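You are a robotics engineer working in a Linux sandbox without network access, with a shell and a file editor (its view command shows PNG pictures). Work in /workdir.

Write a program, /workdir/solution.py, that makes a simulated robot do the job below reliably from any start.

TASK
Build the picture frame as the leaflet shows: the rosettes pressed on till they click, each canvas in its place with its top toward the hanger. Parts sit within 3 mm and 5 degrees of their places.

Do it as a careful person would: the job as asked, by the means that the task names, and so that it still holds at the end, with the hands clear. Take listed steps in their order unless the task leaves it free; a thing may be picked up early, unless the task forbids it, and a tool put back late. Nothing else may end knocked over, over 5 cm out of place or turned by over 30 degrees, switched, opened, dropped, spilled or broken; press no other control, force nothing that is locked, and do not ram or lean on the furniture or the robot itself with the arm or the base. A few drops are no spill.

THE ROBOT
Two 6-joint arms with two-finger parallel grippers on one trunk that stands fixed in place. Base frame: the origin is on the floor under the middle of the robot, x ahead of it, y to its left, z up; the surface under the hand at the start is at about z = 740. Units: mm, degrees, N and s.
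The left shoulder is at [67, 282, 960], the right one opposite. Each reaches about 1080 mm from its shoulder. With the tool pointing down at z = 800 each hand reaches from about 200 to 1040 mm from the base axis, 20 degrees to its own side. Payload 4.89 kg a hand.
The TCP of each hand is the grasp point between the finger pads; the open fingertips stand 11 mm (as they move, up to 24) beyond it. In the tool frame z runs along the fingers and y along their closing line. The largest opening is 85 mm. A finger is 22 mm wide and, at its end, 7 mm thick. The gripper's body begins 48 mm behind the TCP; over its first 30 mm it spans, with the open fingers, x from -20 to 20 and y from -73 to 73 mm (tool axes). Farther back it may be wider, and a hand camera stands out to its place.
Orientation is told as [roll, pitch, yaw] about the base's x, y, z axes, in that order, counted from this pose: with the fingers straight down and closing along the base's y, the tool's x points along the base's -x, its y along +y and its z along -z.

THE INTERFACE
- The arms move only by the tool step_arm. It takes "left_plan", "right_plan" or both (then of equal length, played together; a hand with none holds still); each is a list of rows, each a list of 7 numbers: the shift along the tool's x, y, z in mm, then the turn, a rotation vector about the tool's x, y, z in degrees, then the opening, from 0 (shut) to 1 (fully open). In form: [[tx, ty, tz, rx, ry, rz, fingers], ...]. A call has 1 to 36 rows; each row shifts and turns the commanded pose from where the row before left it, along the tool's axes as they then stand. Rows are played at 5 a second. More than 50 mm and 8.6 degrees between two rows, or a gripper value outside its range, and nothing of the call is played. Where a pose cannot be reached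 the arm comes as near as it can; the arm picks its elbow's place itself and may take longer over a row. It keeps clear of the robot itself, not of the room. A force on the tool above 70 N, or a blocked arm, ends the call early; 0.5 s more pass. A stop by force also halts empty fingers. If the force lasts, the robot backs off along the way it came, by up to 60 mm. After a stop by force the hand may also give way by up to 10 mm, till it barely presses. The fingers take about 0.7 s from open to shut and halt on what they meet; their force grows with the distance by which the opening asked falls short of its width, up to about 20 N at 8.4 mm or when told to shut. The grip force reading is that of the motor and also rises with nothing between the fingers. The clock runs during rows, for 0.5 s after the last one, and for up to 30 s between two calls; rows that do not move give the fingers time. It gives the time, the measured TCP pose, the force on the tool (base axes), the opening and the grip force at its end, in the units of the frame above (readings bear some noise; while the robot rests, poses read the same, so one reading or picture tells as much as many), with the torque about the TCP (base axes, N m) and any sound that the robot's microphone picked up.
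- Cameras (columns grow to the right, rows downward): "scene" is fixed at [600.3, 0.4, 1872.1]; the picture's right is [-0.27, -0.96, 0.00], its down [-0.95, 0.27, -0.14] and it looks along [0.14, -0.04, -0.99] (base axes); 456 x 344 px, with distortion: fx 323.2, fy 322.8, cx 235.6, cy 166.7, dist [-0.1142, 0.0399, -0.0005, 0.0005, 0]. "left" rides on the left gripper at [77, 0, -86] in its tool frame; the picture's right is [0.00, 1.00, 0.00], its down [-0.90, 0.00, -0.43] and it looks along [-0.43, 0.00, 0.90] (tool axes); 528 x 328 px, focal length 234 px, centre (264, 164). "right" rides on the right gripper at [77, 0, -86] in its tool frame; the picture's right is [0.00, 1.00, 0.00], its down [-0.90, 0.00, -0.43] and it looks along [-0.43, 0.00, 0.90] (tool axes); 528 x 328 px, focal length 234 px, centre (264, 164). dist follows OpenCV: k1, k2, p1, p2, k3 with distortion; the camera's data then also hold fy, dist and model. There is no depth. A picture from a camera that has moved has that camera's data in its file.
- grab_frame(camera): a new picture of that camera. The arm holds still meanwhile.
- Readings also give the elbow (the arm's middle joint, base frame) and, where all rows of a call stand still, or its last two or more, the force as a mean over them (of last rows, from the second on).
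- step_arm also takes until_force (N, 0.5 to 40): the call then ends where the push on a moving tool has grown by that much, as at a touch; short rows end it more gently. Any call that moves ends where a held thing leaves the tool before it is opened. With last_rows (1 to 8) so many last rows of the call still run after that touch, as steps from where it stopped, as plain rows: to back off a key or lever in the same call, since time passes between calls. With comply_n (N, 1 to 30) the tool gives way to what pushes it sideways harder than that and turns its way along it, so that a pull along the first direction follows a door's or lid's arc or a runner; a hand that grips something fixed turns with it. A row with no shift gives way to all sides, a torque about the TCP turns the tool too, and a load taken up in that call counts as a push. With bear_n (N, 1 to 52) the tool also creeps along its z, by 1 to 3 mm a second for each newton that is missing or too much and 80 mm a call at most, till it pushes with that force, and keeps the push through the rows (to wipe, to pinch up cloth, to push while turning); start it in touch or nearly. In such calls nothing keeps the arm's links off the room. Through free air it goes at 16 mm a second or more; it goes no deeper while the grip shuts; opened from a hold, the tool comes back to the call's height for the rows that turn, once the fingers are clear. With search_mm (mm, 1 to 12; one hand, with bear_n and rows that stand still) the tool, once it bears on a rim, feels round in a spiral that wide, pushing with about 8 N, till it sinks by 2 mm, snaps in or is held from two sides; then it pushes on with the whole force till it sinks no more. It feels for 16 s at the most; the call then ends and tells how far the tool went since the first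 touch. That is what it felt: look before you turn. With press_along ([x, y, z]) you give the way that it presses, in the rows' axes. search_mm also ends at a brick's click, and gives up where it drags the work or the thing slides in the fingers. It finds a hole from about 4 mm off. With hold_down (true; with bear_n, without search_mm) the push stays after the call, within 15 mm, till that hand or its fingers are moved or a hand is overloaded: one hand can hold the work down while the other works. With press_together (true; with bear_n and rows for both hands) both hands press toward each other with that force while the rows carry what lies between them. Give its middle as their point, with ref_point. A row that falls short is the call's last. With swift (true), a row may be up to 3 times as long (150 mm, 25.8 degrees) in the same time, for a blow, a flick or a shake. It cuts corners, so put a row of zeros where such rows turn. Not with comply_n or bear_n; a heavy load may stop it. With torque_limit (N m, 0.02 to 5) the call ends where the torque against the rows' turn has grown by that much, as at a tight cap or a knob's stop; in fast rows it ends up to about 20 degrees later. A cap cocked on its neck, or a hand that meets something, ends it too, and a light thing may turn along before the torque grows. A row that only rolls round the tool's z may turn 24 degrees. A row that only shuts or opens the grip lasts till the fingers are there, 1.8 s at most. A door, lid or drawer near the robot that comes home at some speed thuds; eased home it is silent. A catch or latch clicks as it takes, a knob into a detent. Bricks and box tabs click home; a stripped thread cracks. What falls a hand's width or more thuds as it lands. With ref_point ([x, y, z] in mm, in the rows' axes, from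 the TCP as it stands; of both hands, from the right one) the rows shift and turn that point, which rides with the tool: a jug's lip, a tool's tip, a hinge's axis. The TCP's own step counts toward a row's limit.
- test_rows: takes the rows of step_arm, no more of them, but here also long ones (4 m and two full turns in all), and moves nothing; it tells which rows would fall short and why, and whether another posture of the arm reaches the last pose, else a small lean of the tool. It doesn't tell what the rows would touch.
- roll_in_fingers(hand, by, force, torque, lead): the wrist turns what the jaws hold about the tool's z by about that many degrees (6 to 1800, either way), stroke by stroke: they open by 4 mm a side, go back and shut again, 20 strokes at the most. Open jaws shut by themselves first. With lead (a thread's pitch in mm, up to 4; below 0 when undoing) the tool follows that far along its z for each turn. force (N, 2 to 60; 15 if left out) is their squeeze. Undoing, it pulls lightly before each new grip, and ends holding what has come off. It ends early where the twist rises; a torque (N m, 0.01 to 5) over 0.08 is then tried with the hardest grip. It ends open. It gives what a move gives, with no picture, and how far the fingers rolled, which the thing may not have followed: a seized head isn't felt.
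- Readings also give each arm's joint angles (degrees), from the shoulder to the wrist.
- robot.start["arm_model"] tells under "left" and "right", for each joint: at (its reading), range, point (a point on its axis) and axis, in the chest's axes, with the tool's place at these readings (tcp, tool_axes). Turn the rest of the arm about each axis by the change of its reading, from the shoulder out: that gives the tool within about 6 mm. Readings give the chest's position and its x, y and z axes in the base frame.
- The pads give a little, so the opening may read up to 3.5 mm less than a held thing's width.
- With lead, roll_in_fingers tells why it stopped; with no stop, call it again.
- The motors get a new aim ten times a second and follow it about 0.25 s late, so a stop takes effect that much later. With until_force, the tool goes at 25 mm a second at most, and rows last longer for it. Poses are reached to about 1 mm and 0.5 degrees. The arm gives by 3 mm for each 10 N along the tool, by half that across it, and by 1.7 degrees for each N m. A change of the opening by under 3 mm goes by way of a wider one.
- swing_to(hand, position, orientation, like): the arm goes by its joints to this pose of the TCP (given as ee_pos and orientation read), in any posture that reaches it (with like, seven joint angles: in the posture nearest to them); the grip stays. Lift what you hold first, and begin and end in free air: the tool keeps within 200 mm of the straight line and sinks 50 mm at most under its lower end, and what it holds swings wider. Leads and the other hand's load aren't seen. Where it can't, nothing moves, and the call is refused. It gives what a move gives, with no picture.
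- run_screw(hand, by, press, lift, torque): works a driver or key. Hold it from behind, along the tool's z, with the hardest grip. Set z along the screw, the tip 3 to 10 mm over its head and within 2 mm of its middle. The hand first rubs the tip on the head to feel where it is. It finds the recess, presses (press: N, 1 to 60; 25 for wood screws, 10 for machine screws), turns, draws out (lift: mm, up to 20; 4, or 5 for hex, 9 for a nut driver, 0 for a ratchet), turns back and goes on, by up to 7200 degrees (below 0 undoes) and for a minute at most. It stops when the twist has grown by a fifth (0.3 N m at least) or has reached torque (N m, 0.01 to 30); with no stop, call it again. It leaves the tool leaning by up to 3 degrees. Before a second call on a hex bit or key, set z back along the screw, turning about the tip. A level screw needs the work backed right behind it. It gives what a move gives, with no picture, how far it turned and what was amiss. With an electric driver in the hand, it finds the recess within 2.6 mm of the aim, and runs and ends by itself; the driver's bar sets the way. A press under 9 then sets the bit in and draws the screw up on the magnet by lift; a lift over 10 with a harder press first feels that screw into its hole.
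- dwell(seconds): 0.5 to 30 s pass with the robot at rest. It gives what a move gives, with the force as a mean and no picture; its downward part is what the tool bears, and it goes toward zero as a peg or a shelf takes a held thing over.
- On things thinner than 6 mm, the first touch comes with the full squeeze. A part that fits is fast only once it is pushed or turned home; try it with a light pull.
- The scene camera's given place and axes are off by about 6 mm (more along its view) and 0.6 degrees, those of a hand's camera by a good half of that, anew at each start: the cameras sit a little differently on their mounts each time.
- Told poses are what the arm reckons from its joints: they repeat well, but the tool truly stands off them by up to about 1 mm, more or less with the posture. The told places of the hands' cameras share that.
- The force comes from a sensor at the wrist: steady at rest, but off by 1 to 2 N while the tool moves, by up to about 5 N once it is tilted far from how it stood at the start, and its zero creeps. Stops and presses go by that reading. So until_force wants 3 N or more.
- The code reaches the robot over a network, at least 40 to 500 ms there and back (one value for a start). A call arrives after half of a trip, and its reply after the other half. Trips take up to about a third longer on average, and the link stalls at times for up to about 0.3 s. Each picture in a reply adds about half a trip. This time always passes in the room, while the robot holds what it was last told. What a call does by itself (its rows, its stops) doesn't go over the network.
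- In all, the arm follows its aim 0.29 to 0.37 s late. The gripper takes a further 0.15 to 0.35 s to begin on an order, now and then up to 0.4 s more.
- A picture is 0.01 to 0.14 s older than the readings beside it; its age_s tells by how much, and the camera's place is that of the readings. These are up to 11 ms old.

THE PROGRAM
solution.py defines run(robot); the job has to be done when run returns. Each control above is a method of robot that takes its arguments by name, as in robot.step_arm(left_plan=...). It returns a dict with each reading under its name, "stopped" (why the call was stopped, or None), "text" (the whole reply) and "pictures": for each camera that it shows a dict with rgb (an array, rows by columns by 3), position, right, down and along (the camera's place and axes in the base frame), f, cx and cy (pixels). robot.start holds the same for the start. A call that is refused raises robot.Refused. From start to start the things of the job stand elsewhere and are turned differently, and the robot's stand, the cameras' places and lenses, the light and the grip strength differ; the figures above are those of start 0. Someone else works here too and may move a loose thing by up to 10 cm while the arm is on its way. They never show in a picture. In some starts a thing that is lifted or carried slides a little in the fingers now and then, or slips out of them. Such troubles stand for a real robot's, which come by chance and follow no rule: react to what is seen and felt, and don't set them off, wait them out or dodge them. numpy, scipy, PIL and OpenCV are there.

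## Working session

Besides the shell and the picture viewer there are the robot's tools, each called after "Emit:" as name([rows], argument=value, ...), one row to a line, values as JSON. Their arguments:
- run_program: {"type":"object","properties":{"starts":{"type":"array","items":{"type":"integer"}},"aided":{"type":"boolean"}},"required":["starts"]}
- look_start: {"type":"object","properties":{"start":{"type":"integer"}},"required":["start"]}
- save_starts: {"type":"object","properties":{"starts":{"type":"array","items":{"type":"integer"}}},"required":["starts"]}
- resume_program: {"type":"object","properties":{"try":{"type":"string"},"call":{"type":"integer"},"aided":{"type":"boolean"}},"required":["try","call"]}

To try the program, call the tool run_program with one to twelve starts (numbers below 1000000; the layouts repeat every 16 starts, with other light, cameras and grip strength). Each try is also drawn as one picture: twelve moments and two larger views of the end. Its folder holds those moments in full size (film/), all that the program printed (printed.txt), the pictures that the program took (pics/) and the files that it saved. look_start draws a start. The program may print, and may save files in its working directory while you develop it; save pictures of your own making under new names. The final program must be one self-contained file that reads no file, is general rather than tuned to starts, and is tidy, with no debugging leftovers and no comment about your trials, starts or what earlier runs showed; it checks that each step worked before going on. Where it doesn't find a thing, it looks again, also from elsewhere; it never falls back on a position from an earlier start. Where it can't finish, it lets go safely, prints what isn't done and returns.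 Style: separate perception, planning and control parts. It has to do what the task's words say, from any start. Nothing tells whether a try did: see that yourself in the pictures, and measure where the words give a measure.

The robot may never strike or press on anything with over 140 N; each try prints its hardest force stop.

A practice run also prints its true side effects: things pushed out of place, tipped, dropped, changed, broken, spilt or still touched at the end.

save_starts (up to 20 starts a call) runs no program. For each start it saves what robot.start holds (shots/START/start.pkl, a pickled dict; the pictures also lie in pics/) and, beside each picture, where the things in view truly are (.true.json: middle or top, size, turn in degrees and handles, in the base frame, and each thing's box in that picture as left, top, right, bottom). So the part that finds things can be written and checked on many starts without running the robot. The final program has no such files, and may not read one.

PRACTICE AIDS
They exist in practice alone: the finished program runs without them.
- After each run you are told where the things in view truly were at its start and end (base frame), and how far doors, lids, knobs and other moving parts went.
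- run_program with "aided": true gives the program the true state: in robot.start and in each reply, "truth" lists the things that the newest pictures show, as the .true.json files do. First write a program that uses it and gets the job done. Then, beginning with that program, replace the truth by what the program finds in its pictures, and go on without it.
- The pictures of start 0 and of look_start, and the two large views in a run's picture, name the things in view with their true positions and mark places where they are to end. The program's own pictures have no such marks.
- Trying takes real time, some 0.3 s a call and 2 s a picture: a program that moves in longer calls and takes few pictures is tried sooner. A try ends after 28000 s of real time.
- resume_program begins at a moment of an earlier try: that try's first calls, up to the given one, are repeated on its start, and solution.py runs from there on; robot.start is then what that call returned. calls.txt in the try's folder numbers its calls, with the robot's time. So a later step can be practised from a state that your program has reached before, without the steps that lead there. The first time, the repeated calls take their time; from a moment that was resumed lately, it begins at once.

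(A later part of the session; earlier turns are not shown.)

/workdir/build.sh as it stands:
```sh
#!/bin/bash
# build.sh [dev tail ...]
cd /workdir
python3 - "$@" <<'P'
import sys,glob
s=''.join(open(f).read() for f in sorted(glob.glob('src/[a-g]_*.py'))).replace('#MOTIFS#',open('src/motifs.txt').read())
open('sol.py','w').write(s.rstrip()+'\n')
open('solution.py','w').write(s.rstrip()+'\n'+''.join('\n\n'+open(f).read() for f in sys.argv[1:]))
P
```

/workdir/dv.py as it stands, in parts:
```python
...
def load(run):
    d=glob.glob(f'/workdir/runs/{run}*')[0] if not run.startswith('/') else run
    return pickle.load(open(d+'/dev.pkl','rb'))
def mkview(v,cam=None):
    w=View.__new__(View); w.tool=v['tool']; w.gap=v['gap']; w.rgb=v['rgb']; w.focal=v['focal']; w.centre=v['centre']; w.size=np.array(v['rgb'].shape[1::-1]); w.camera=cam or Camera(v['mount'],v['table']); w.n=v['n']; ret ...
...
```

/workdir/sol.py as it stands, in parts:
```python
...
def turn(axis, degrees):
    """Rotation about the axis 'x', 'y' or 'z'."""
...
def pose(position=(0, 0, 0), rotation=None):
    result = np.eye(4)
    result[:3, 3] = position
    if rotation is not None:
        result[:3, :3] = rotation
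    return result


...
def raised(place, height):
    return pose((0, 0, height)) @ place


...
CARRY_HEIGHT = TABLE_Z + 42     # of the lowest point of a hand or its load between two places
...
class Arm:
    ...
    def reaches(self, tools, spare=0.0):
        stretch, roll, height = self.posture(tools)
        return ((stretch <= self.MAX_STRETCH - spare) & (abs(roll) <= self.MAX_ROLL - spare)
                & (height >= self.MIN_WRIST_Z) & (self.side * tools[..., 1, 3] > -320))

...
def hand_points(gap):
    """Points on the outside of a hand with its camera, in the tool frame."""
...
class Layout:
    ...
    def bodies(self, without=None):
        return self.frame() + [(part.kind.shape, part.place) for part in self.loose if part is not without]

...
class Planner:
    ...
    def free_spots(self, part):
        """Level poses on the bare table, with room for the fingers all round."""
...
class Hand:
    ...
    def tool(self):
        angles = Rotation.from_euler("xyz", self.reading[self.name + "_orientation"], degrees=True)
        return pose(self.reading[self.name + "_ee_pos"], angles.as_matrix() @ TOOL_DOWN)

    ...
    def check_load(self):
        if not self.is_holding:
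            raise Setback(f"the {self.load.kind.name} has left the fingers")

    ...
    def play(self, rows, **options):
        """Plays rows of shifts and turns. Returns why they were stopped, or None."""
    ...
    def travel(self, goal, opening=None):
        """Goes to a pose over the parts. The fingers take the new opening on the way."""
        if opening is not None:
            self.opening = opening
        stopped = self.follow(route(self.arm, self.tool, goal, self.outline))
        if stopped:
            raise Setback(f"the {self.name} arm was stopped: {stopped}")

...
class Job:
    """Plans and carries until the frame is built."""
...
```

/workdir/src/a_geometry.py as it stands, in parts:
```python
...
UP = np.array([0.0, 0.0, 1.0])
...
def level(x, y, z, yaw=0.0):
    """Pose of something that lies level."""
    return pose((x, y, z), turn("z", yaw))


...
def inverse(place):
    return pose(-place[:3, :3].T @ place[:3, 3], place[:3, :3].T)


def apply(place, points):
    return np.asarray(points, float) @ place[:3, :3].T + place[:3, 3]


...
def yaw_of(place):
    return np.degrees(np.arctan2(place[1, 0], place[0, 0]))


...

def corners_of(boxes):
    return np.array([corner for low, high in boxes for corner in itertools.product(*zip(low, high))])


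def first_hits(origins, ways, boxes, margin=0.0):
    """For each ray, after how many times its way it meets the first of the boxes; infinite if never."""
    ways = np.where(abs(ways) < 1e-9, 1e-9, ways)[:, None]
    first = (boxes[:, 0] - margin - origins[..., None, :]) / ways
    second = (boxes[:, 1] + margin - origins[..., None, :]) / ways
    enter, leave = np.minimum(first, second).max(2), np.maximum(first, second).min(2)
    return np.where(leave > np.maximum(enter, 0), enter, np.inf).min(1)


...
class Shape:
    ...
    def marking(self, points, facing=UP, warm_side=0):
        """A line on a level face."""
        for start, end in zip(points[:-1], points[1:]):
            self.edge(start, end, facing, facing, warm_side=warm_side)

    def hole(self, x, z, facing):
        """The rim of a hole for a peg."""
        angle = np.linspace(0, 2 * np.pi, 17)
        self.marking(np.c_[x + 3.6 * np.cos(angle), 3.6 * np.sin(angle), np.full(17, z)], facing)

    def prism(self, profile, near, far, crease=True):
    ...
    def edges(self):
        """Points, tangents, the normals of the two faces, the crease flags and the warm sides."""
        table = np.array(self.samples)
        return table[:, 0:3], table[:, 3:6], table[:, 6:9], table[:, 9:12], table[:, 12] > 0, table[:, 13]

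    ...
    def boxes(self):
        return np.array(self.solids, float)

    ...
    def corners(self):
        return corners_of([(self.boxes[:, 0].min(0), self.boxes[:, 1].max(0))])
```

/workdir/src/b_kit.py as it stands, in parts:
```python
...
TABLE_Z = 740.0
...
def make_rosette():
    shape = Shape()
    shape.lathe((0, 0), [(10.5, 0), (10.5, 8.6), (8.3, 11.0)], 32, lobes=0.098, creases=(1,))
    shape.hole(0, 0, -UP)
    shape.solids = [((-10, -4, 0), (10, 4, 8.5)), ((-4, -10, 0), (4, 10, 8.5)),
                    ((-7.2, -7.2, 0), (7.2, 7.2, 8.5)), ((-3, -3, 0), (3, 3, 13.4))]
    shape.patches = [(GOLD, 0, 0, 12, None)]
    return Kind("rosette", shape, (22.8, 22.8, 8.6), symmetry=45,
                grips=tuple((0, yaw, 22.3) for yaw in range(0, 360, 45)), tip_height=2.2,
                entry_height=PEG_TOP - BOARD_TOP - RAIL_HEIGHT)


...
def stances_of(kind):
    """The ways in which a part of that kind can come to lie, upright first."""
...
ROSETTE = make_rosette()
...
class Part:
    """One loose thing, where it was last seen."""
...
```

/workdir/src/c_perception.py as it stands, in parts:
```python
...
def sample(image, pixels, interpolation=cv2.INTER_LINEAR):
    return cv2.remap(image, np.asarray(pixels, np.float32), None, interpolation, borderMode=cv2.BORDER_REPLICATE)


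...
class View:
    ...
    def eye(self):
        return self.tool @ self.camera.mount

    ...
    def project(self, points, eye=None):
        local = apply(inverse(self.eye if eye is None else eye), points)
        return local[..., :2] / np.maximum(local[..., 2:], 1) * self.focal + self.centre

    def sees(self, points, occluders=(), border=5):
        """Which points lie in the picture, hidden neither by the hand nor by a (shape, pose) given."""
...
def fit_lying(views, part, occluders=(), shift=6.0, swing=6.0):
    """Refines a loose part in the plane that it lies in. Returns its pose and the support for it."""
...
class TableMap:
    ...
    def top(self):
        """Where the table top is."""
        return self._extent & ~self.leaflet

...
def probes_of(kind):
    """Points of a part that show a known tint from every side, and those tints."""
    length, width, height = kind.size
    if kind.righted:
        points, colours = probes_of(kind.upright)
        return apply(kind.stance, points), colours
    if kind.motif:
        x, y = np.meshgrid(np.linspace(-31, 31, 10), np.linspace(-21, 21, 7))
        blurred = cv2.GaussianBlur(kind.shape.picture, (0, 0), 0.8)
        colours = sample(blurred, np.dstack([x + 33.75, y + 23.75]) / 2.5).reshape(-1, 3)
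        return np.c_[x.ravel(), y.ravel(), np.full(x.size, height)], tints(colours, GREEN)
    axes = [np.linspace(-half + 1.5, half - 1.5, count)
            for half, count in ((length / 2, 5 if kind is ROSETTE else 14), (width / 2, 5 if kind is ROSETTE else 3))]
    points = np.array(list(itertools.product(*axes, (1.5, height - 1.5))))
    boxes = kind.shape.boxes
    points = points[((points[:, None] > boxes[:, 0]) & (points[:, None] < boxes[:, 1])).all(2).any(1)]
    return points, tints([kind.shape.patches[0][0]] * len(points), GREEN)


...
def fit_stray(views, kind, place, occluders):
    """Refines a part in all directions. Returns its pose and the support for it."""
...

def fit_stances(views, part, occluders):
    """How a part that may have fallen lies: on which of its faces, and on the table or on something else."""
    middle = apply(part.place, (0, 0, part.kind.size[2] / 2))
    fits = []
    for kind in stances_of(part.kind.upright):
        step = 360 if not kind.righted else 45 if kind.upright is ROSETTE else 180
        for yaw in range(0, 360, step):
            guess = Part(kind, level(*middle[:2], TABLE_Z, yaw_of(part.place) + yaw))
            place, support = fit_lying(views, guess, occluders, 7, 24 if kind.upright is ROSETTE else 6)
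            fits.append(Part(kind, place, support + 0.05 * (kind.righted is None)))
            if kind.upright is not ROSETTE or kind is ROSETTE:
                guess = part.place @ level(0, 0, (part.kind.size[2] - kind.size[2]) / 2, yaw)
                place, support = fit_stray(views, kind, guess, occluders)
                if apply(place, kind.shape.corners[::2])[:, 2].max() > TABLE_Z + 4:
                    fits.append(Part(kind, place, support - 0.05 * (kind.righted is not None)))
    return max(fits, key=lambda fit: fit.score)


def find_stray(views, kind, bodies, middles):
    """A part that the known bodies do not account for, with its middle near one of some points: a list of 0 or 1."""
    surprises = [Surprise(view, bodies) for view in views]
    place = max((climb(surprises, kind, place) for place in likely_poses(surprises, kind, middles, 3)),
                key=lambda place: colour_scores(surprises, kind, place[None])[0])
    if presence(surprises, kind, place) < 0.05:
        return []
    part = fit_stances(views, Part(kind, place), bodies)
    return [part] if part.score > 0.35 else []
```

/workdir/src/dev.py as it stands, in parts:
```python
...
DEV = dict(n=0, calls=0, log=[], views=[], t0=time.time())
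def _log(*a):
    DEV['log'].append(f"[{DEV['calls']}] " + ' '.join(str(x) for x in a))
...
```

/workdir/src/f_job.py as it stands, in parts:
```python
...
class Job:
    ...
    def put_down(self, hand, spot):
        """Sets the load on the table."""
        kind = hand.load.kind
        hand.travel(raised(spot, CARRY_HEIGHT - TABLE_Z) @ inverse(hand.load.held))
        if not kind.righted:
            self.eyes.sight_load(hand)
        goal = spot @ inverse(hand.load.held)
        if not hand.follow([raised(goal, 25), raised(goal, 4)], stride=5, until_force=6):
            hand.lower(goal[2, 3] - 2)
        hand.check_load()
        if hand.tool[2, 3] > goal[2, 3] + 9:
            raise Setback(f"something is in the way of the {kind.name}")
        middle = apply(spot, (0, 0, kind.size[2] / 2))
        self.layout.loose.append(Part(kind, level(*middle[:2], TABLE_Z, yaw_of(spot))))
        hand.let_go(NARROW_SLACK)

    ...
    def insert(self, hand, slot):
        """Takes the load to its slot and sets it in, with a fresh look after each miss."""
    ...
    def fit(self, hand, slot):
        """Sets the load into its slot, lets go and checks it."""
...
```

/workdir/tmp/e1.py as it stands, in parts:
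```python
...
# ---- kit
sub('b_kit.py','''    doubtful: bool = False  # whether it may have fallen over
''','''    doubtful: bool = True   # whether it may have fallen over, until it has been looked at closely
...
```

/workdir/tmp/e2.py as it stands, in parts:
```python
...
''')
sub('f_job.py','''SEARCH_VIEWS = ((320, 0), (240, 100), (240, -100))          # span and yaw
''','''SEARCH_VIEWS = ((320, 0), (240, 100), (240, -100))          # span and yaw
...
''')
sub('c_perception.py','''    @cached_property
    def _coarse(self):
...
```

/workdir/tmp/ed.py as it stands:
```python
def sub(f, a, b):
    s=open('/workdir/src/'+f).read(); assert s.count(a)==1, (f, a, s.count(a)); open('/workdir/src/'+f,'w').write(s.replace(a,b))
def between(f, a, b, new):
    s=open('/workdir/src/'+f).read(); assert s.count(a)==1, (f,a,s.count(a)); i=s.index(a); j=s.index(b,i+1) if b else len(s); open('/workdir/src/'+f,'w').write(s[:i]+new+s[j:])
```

View /workdir/tmp/a.png

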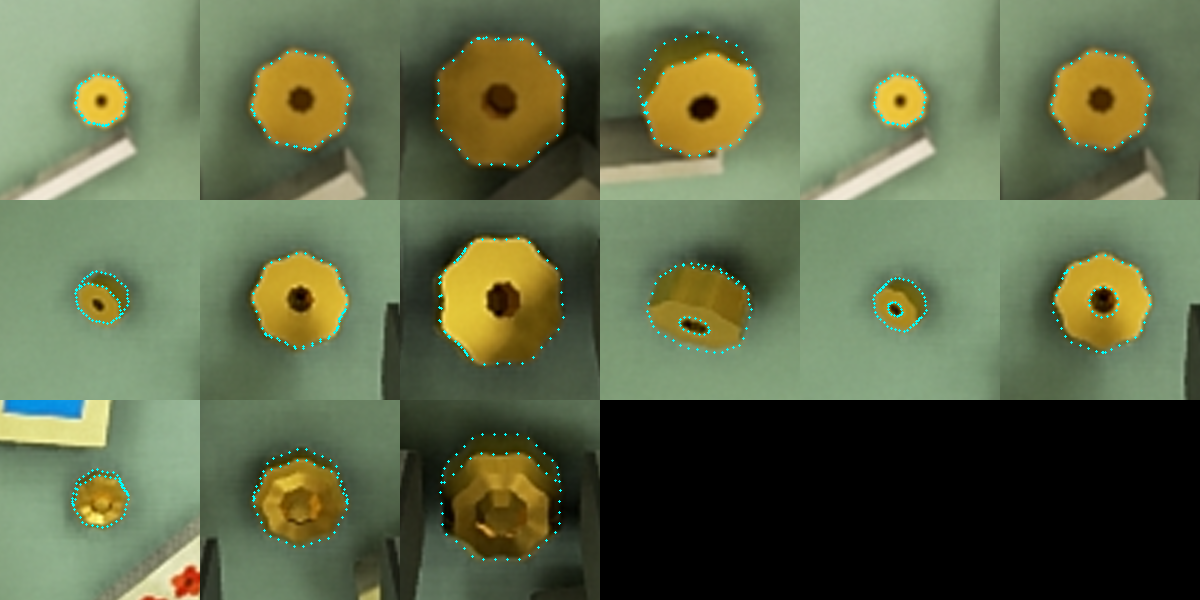

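```bash
cd /workdir && cat > tmp/e3.py <<'EOF'
import sys; sys.path.insert(0,'tmp')
from ed import *
sub('a_geometry.py','''    def hole(self, x, z, facing):
        """The rim of a hole for a peg."""
        angle = np.linspace(0, 2 * np.pi, 17)
        self.marking(np.c_[x + 3.6 * np.cos(angle), 3.6 * np.sin(angle), np.full(17, z)], facing)
''','''    def hole(self, x, z, facing, radius=3.6):
        """The rim of a hole for a peg."""
        self.marking(circle(radius, 16)[np.arange(17) % 16] + (x, 0, z), facing)
''')
sub('a_geometry.py','''def corners_of(boxes):''','''def circle(radius, count):
    angle = np.arange(count) * 2 * np.pi / count
    return radius * np.c_[np.cos(angle), np.sin(angle), np.zeros(count)]


def corners_of(boxes):''')
sub('a_geometry.py','''def first_hits(''','''def within(points, boxes, margin=0.0):
    """For each point, whether it lies in one of the boxes."""
    return ((points[:, None] > boxes[:, 0] - margin) & (points[:, None] < boxes[:, 1] + margin)).all(2).any(1)


def first_hits(''')
sub('b_kit.py','shape.hole(0, 0, -UP)','shape.hole(0, 0, -UP, 2.9)')
sub('c_perception.py','''    boxes = kind.shape.boxes
    points = points[((points[:, None] > boxes[:, 0]) & (points[:, None] < boxes[:, 1])).all(2).any(1)]
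''','''    points = points[within(points, kind.shape.boxes)]
''')
between('c_perception.py','def fit_stances(','def find_stray(','''def hole_evidence(views, part, occluders):
    """From -1 to 1: whether a rosette shows a dark hole where its underside should be, and none on its top."""
    place, evidence = part.place @ part.kind.stance, []
    for view in views:
        sight = apply(inverse(place), view.eye[:3, 3])
        facing = sight[2] / np.linalg.norm(sight)
        face = np.array([(0, 0, 0), *circle(1.5, 6), *circle(3, 10), *circle(6.5, 12)]) + (0, 0, 10 * (facing > 0))
        if abs(facing) > 0.3 and view.sees(apply(place, face), occluders).all():
            brightness = sample(view.smooth, view.project(apply(place, face))[None])[0, :, :2].sum(1)
            contrast = brightness[:-12].min() / np.median(brightness[-12:])
            evidence.append(np.sign(facing) * np.clip((contrast - 0.58) / 0.12, -1, 1))
    return np.mean(evidence) if evidence else 0.0


def is_propped_up(kind, place, bodies):
    """Whether a part at that pose is off the table and touches something that could bear it."""
    points = apply(place, kind.shape.edges[0])
    return (apply(place, kind.shape.corners[::2])[:, 2].max() > TABLE_Z + 4
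            and any(within(apply(inverse(other), points), shape.boxes, 3).any() for shape, other in bodies))


def fit_stances(views, part, bodies):
    """How a part that may have fallen lies: on which of its faces, and on the table or on one of the bodies."""
    middle, is_round = apply(part.place, (0, 0, part.kind.size[2] / 2)), part.kind.upright is ROSETTE
    fits = []
    for kind in stances_of(part.kind.upright):
        for yaw in range(0, 360, 360 if not kind.righted else 45 if is_round else 180):
            guess = Part(kind, level(*middle[:2], TABLE_Z, yaw_of(part.place) + yaw))
            fits.append(Part(kind, *fit_lying(views, guess, bodies, 7, 24 if is_round else 6)))
            guess = part.place @ level(0, 0, (part.kind.size[2] - kind.size[2]) / 2, yaw)
            place, support = fit_stray(views, kind, guess, bodies)
            if is_propped_up(kind, place, bodies):
                fits.append(Part(kind, place, support - 0.05))
    return max(fits, key=lambda fit: fit.score + 0.05 * (fit.kind.righted is None)
               + (0.25 * hole_evidence(views, fit, bodies) if is_round else 0))


''')
sub('f_job.py','''        if hand.tool[2, 3] > goal[2, 3] + 9:
''','''        if apply(hand.tool, hand_points(hand.load.width))[:, 2].min() > TABLE_Z + kind.size[2] + 2:
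''')
EOF
python3 tmp/e3.py && ./build.sh src/dev.py && python3 tmp/t5.py && cat > tmp/t6.py <<'EOF'
import sys,time,glob; sys.path.insert(0,'.')
from dv import *
np.set_printoptions(precision=2,suppress=True,linewidth=200)
def contrast(view,place,z):
    face = np.array([(0, 0, 0), *circle(1.5, 6), *circle(3, 10), *circle(6.5, 12)]) + (0, 0, z)
    b = sample(view.smooth, view.project(apply(place, face))[None])[0, :, :2].sum(1)
    return b[:-12].min() / np.median(b[-12:])
for d in sorted(glob.glob('runs/014_*')):
    D=load('/workdir/'+d); c=[]
    for v in D['views']:
        for f in v['fits']:
            if f['what']=='lying' and f['kind']=='rosette' and f['support']>0.6 and v['table'] is not None: c.append(contrast(mkview(v),f['after'],10))
    print(d,np.sort(c)[:10],len(c))
D=load('013_start31')
for n,xy in ((52,(931,-244)),(61,(931,-244)),(62,(931,-244)),(63,(931,-244)),(64,(931,-244)),(66,(759,-242.5)),(67,(759,-242.5)),(68,(759,-242.5)),(69,(759,-242.5))):
    print(n,round(contrast(mkview(D['views'][n]),level(*xy,740),13.5),2),end='; ')
EOF
python3 tmp/t6.py
```

```text
(62, 63, 64) rosette on its back 0.96 [ 928.8 -244.   740. ] -13 0 1.4s L:rosette 0.39 F:rosette 1.00 L:side 0.45 F:side 0.94 L:back 0.96 F:back 1.00
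(61, 62, 63) rosette on its back 0.94 [ 928.5 -244.   740. ] -11 0 1.3s L:rosette 0.45 F:rosette 0.90 L:side 0.41 F:side 0.41 L:back 0.94 F:back 0.94
(67, 68, 69) rosette on its back 0.86 [ 759.2 -243.6  740. ] 136 0 2.0s L:rosette 0.61 F:rosette 0.90 L:side 0.43 F:side 0.50 L:back 0.86 F:back 0.95
(66, 67, 68) rosette on its back 0.83 [ 760.  -243.1  740. ] 96 0 1.7s L:rosette 0.55 F:rosette 0.53 L:side 0.41 F:side 0.45 L:back 0.83 F:back 0.91
(79, 80, 81) rosette 0.72 [881.2 198.6 740. ] -12 0 1.5s L:rosette 0.72 F:rosette 0.71 L:side 0.51 F:side 0.57 L:back 0.63 F:back 0.62
runs/014_start27 [0.51 0.65 0.67 0.73 0.85 0.93 0.94 0.97] 8
runs/014_start28 [0.43 0.53 0.62 0.65 0.66 0.8  0.88 0.88] 8
runs/014_start29 [0.6  0.63 0.72 0.79 0.85 0.86 0.95 0.99] 8
runs/014_start30 [0.47 0.47 0.56 0.64 0.81 0.84 0.85 0.97] 8
runs/014_start32 [0.51 0.58 0.77 0.81 0.82 0.83 0.9  0.94] 8
runs/014_start33 [0.56 0.65 0.67 0.69 0.69 0.76 0.85 0.86 0.92 0.99] 10
runs/014_start34 [0.33 0.39 0.41 0.56 0.79 0.81 0.9  0.91] 8
runs/014_start37 [0.5  0.65 0.74 0.76 0.81 0.83 0.9  0.97] 8
runs/014_start40 [0.3  0.62 0.77 0.83 0.84 0.85 0.91 0.91] 8
runs/014_start41 [0.38 0.51 0.52 0.56 0.69 0.87 0.87 0.92] 8
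runs/014_start42 [0.48 0.6  0.62 0.66 0.8  0.9  0.94 0.94] 8
runs/014_start47 [0.42 0.55 0.6  0.7  0.86 0.91 0.94 0.96] 8
52 0.46; 61 0.14; 62 0.47; 63 0.37; 64 0.36; 66 0.39; 67 0.46; 68 0.18; 69 0.2; 
```

```bash
cd /workdir && cat > tmp/t6.py <<'EOF'
import sys,time,glob; sys.path.insert(0,'.')
from dv import *
np.set_printoptions(precision=2,suppress=True,linewidth=200)
def contrast(view,place,z):
    face = np.array([*circle(1.2, 4), *circle(5.5, 12)]) + (0, 0, z)
    offs = np.array([(0,0,0), *circle(1.2,6), *circle(2.4,12)])
    b = sample(view.smooth, view.project(apply(place, face+offs[:,None])))[..., :2].sum(2)
    return (b[:,:4].mean(1) / b[:,4:].min(1)).min()
for d in sorted(glob.glob('runs/014_*')):
    D=load('/workdir/'+d); c=[]
    for v in D['views']:
        for f in v['fits']:
            if f['what']=='lying' and f['kind']=='rosette' and f['support']>0.6 and v['table'] is not None: c.append(contrast(mkview(v),f['after'],10))
    print(d,np.sort(c)[:10],len(c))
D=load('013_start31')
for n,xy in ((52,(931,-244)),(61,(931,-244)),(62,(931,-244)),(63,(931,-244)),(64,(931,-244)),(66,(759,-242.5)),(67,(759,-242.5)),(68,(759,-242.5)),(69,(759,-242.5))):
    print(n,round(contrast(mkview(D['views'][n]),level(*xy,740),13.5),2),end='; ')
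EOF
python3 tmp/t6.py
```

```text
runs/014_start27 [1.06 1.08 1.08 1.09 1.12 1.15 1.17 1.23] 8
runs/014_start28 [0.71 0.84 0.86 0.92 1.17 1.17 1.18 1.19] 8
runs/014_start29 [0.93 0.96 1.04 1.05 1.06 1.09 1.11 1.22] 8
runs/014_start30 [0.97 0.99 1.05 1.09 1.09 1.13 1.24 1.26] 8
runs/014_start32 [0.88 0.89 0.97 1.04 1.05 1.11 1.14 1.17] 8
runs/014_start33 [0.88 0.93 0.94 0.95 1.03 1.13 1.13 1.16 1.18 1.21] 10
runs/014_start34 [0.77 0.93 0.96 0.98 0.99 1.05 1.05 1.09] 8
runs/014_start37 [0.72 0.93 1.04 1.1  1.1  1.11 1.15 1.28] 8
runs/014_start40 [0.97 1.01 1.04 1.06 1.1  1.11 1.14 1.17] 8
runs/014_start41 [0.75 0.81 0.99 1.01 1.06 1.06 1.13 1.16] 8
runs/014_start42 [0.87 0.89 0.98 1.   1.05 1.07 1.1  1.13] 8
runs/014_start47 [0.99 1.   1.   1.04 1.07 1.09 1.12 1.2 ] 8
52 0.66; 61 0.53; 62 0.62; 63 0.59; 64 0.8; 66 0.55; 67 0.51; 68 0.29; 69 0.46; 
```

```bash
cd /workdir && cat > tmp/e4.py <<'EOF'
import sys; sys.path.insert(0,'tmp')
from ed import *
between('c_perception.py','def hole_evidence(','def is_propped_up(','''def hole_evidence(views, part, occluders):
    """From -1 to 1: whether a rosette shows a dark hole where its underside should be, and none on its top."""
    place, evidence = part.place @ part.kind.stance, []
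    middles = np.array([(0, 0, 0), *circle(1.2, 6), *circle(2.4, 12)])
    targets = middles[:, None] + np.vstack([circle(1.2, 4), circle(5.5, 12)])
    for view in views:
        sight = apply(inverse(place), view.eye[:3, 3])
        facing = sight[2] / np.linalg.norm(sight)
        points = apply(place, targets + (0, 0, 10 * (facing > 0)))
        if abs(facing) > 0.3 and view.sees(points[0], occluders).all():
            brightness = sample(view.smooth, view.project(points))[..., :2].sum(2)
            contrast = (brightness[:, :4].mean(1) / (brightness[:, 4:].min(1) + 1)).min()
            evidence.append(np.sign(facing) * np.clip((contrast - 0.78) / 0.2, -1, 1))
    return np.mean(evidence) if evidence else 0.0


''')
EOF
python3 tmp/e4.py && cat > src/inject.py <<'EOF'
# ---- fault injection (development only): lets parts fall to exercise the recovery ----
DEV['cap'] = 1300
_insert = Job.insert
def _plan(job):
    rng = np.random.default_rng(int(abs(job.hands.left.robot.start['left_ee_pos'][0] * 10 + job.hands.left.camera.mount[0, 3] * 1e4)))
    plan = {}
    plan[('rosette', int(rng.integers(4)))] = (rng.choice(['table', 'frame']), True)
    plan[[('long divider', 0), ('short divider', 0), ('short divider', 1)][rng.integers(3)]] = (rng.choice(['table', 'frame']), rng.random() < 0.75)
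    plan[(['long rail', 'short rail'][rng.integers(2)], int(rng.integers(2)))] = (rng.choice(['part', 'frame', 'table']), None)
    plan[('canvas', int(rng.integers(6)))] = (rng.choice(['part', 'frame', 'frame']), False)
    DEV['plan'], DEV['rng'], DEV['count'] = plan, rng, Counter()
def _faulty(job, hand, slot):
    if 'plan' not in DEV: _plan(job)
    name = 'canvas' if slot.kind.motif else slot.kind.name; rng = DEV['rng']
    key = (name, DEV['count'][name]); DEV['count'][name] += 1
    if key not in DEV['plan']: return _insert(job, hand, slot)
    where, tilted = DEV['plan'][key]; L = job.layout; load = hand.load
    if tilted is None: tilted = where == 'table'
    start, seat = hand.tool @ load.held, L.seat(slot)
    for _ in range(300):
        if where == 'frame': xy = apply(L.board, (rng.uniform(-135, 135), rng.uniform(-75, 75), 0))[:2]
        elif where == 'part' and L.loose: xy = L.loose[rng.integers(len(L.loose))].place[:2, 3] + rng.uniform(-25, 25, 2)
        else:
            spots = job.planner.free_spots(Part(slot.kind, start)); xy = spots[rng.integers(len(spots))][:2, 3]
        place = level(*xy, CARRY_HEIGHT, yaw_of(start) + rng.uniform(-60, 60))
        if tilted: place = place @ pose(rotation=turn('y' if name == 'rosette' else 'x', rng.choice([-1, 1]) * rng.uniform(45, 62)))
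        tool = place @ inverse(load.held); pts = apply(tool, hand.outline)
        tool = raised(tool, max(0, CARRY_HEIGHT + 1 - pts[:, 2].min()))
        if hand.arm.reaches(tool, 15) and pts[:, 0].max() < 1040 and 680 < xy[0] < 980 and abs(xy[1]) < 480: break
    else: return _insert(job, hand, slot)
    hand.travel(tool)
    _log('INJECT', name, where, 'tilted' if tilted else 'level', xy.round())
    hand.opening = min(85, load.width + 16); step = np.r_[rng.uniform(-6, 6, 2), 0] @ tool[:3, :3]
    hand.play([np.r_[step, 0, 0, 0]] * 5)
    hand.check_load()
Job.insert = _faulty
EOF
./build.sh src/dev.py src/inject.py && python3 tmp/t5.py && python3 -c "import solution"
```

```text
(62, 63, 64) rosette on its back 0.96 [ 928.8 -244.   740. ] -13 0 2.1s L:rosette 0.39 F:rosette 1.00 L:side 0.45 F:side 0.94 L:back 0.96 F:back 1.00
(61, 62, 63) rosette on its back 0.94 [ 928.5 -244.   740. ] -11 0 2.0s L:rosette 0.45 F:rosette 0.90 L:side 0.41 F:side 0.41 L:back 0.94 F:back 0.94
(67, 68, 69) rosette on its back 0.86 [ 759.2 -243.6  740. ] 136 0 2.0s L:rosette 0.61 F:rosette 0.90 L:side 0.43 F:side 0.50 L:back 0.86 F:back 0.95
(66, 67, 68) rosette on its back 0.83 [ 760.  -243.1  740. ] 96 0 2.0s L:rosette 0.55 F:rosette 0.53 L:side 0.41 F:side 0.45 L:back 0.83 F:back 0.91
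(79, 80, 81) rosette 0.72 [881.2 198.6 740. ] -12 0 2.0s L:rosette 0.72 F:rosette 0.71 L:side 0.51 F:side 0.57 L:back 0.63 F:back 0.62
```

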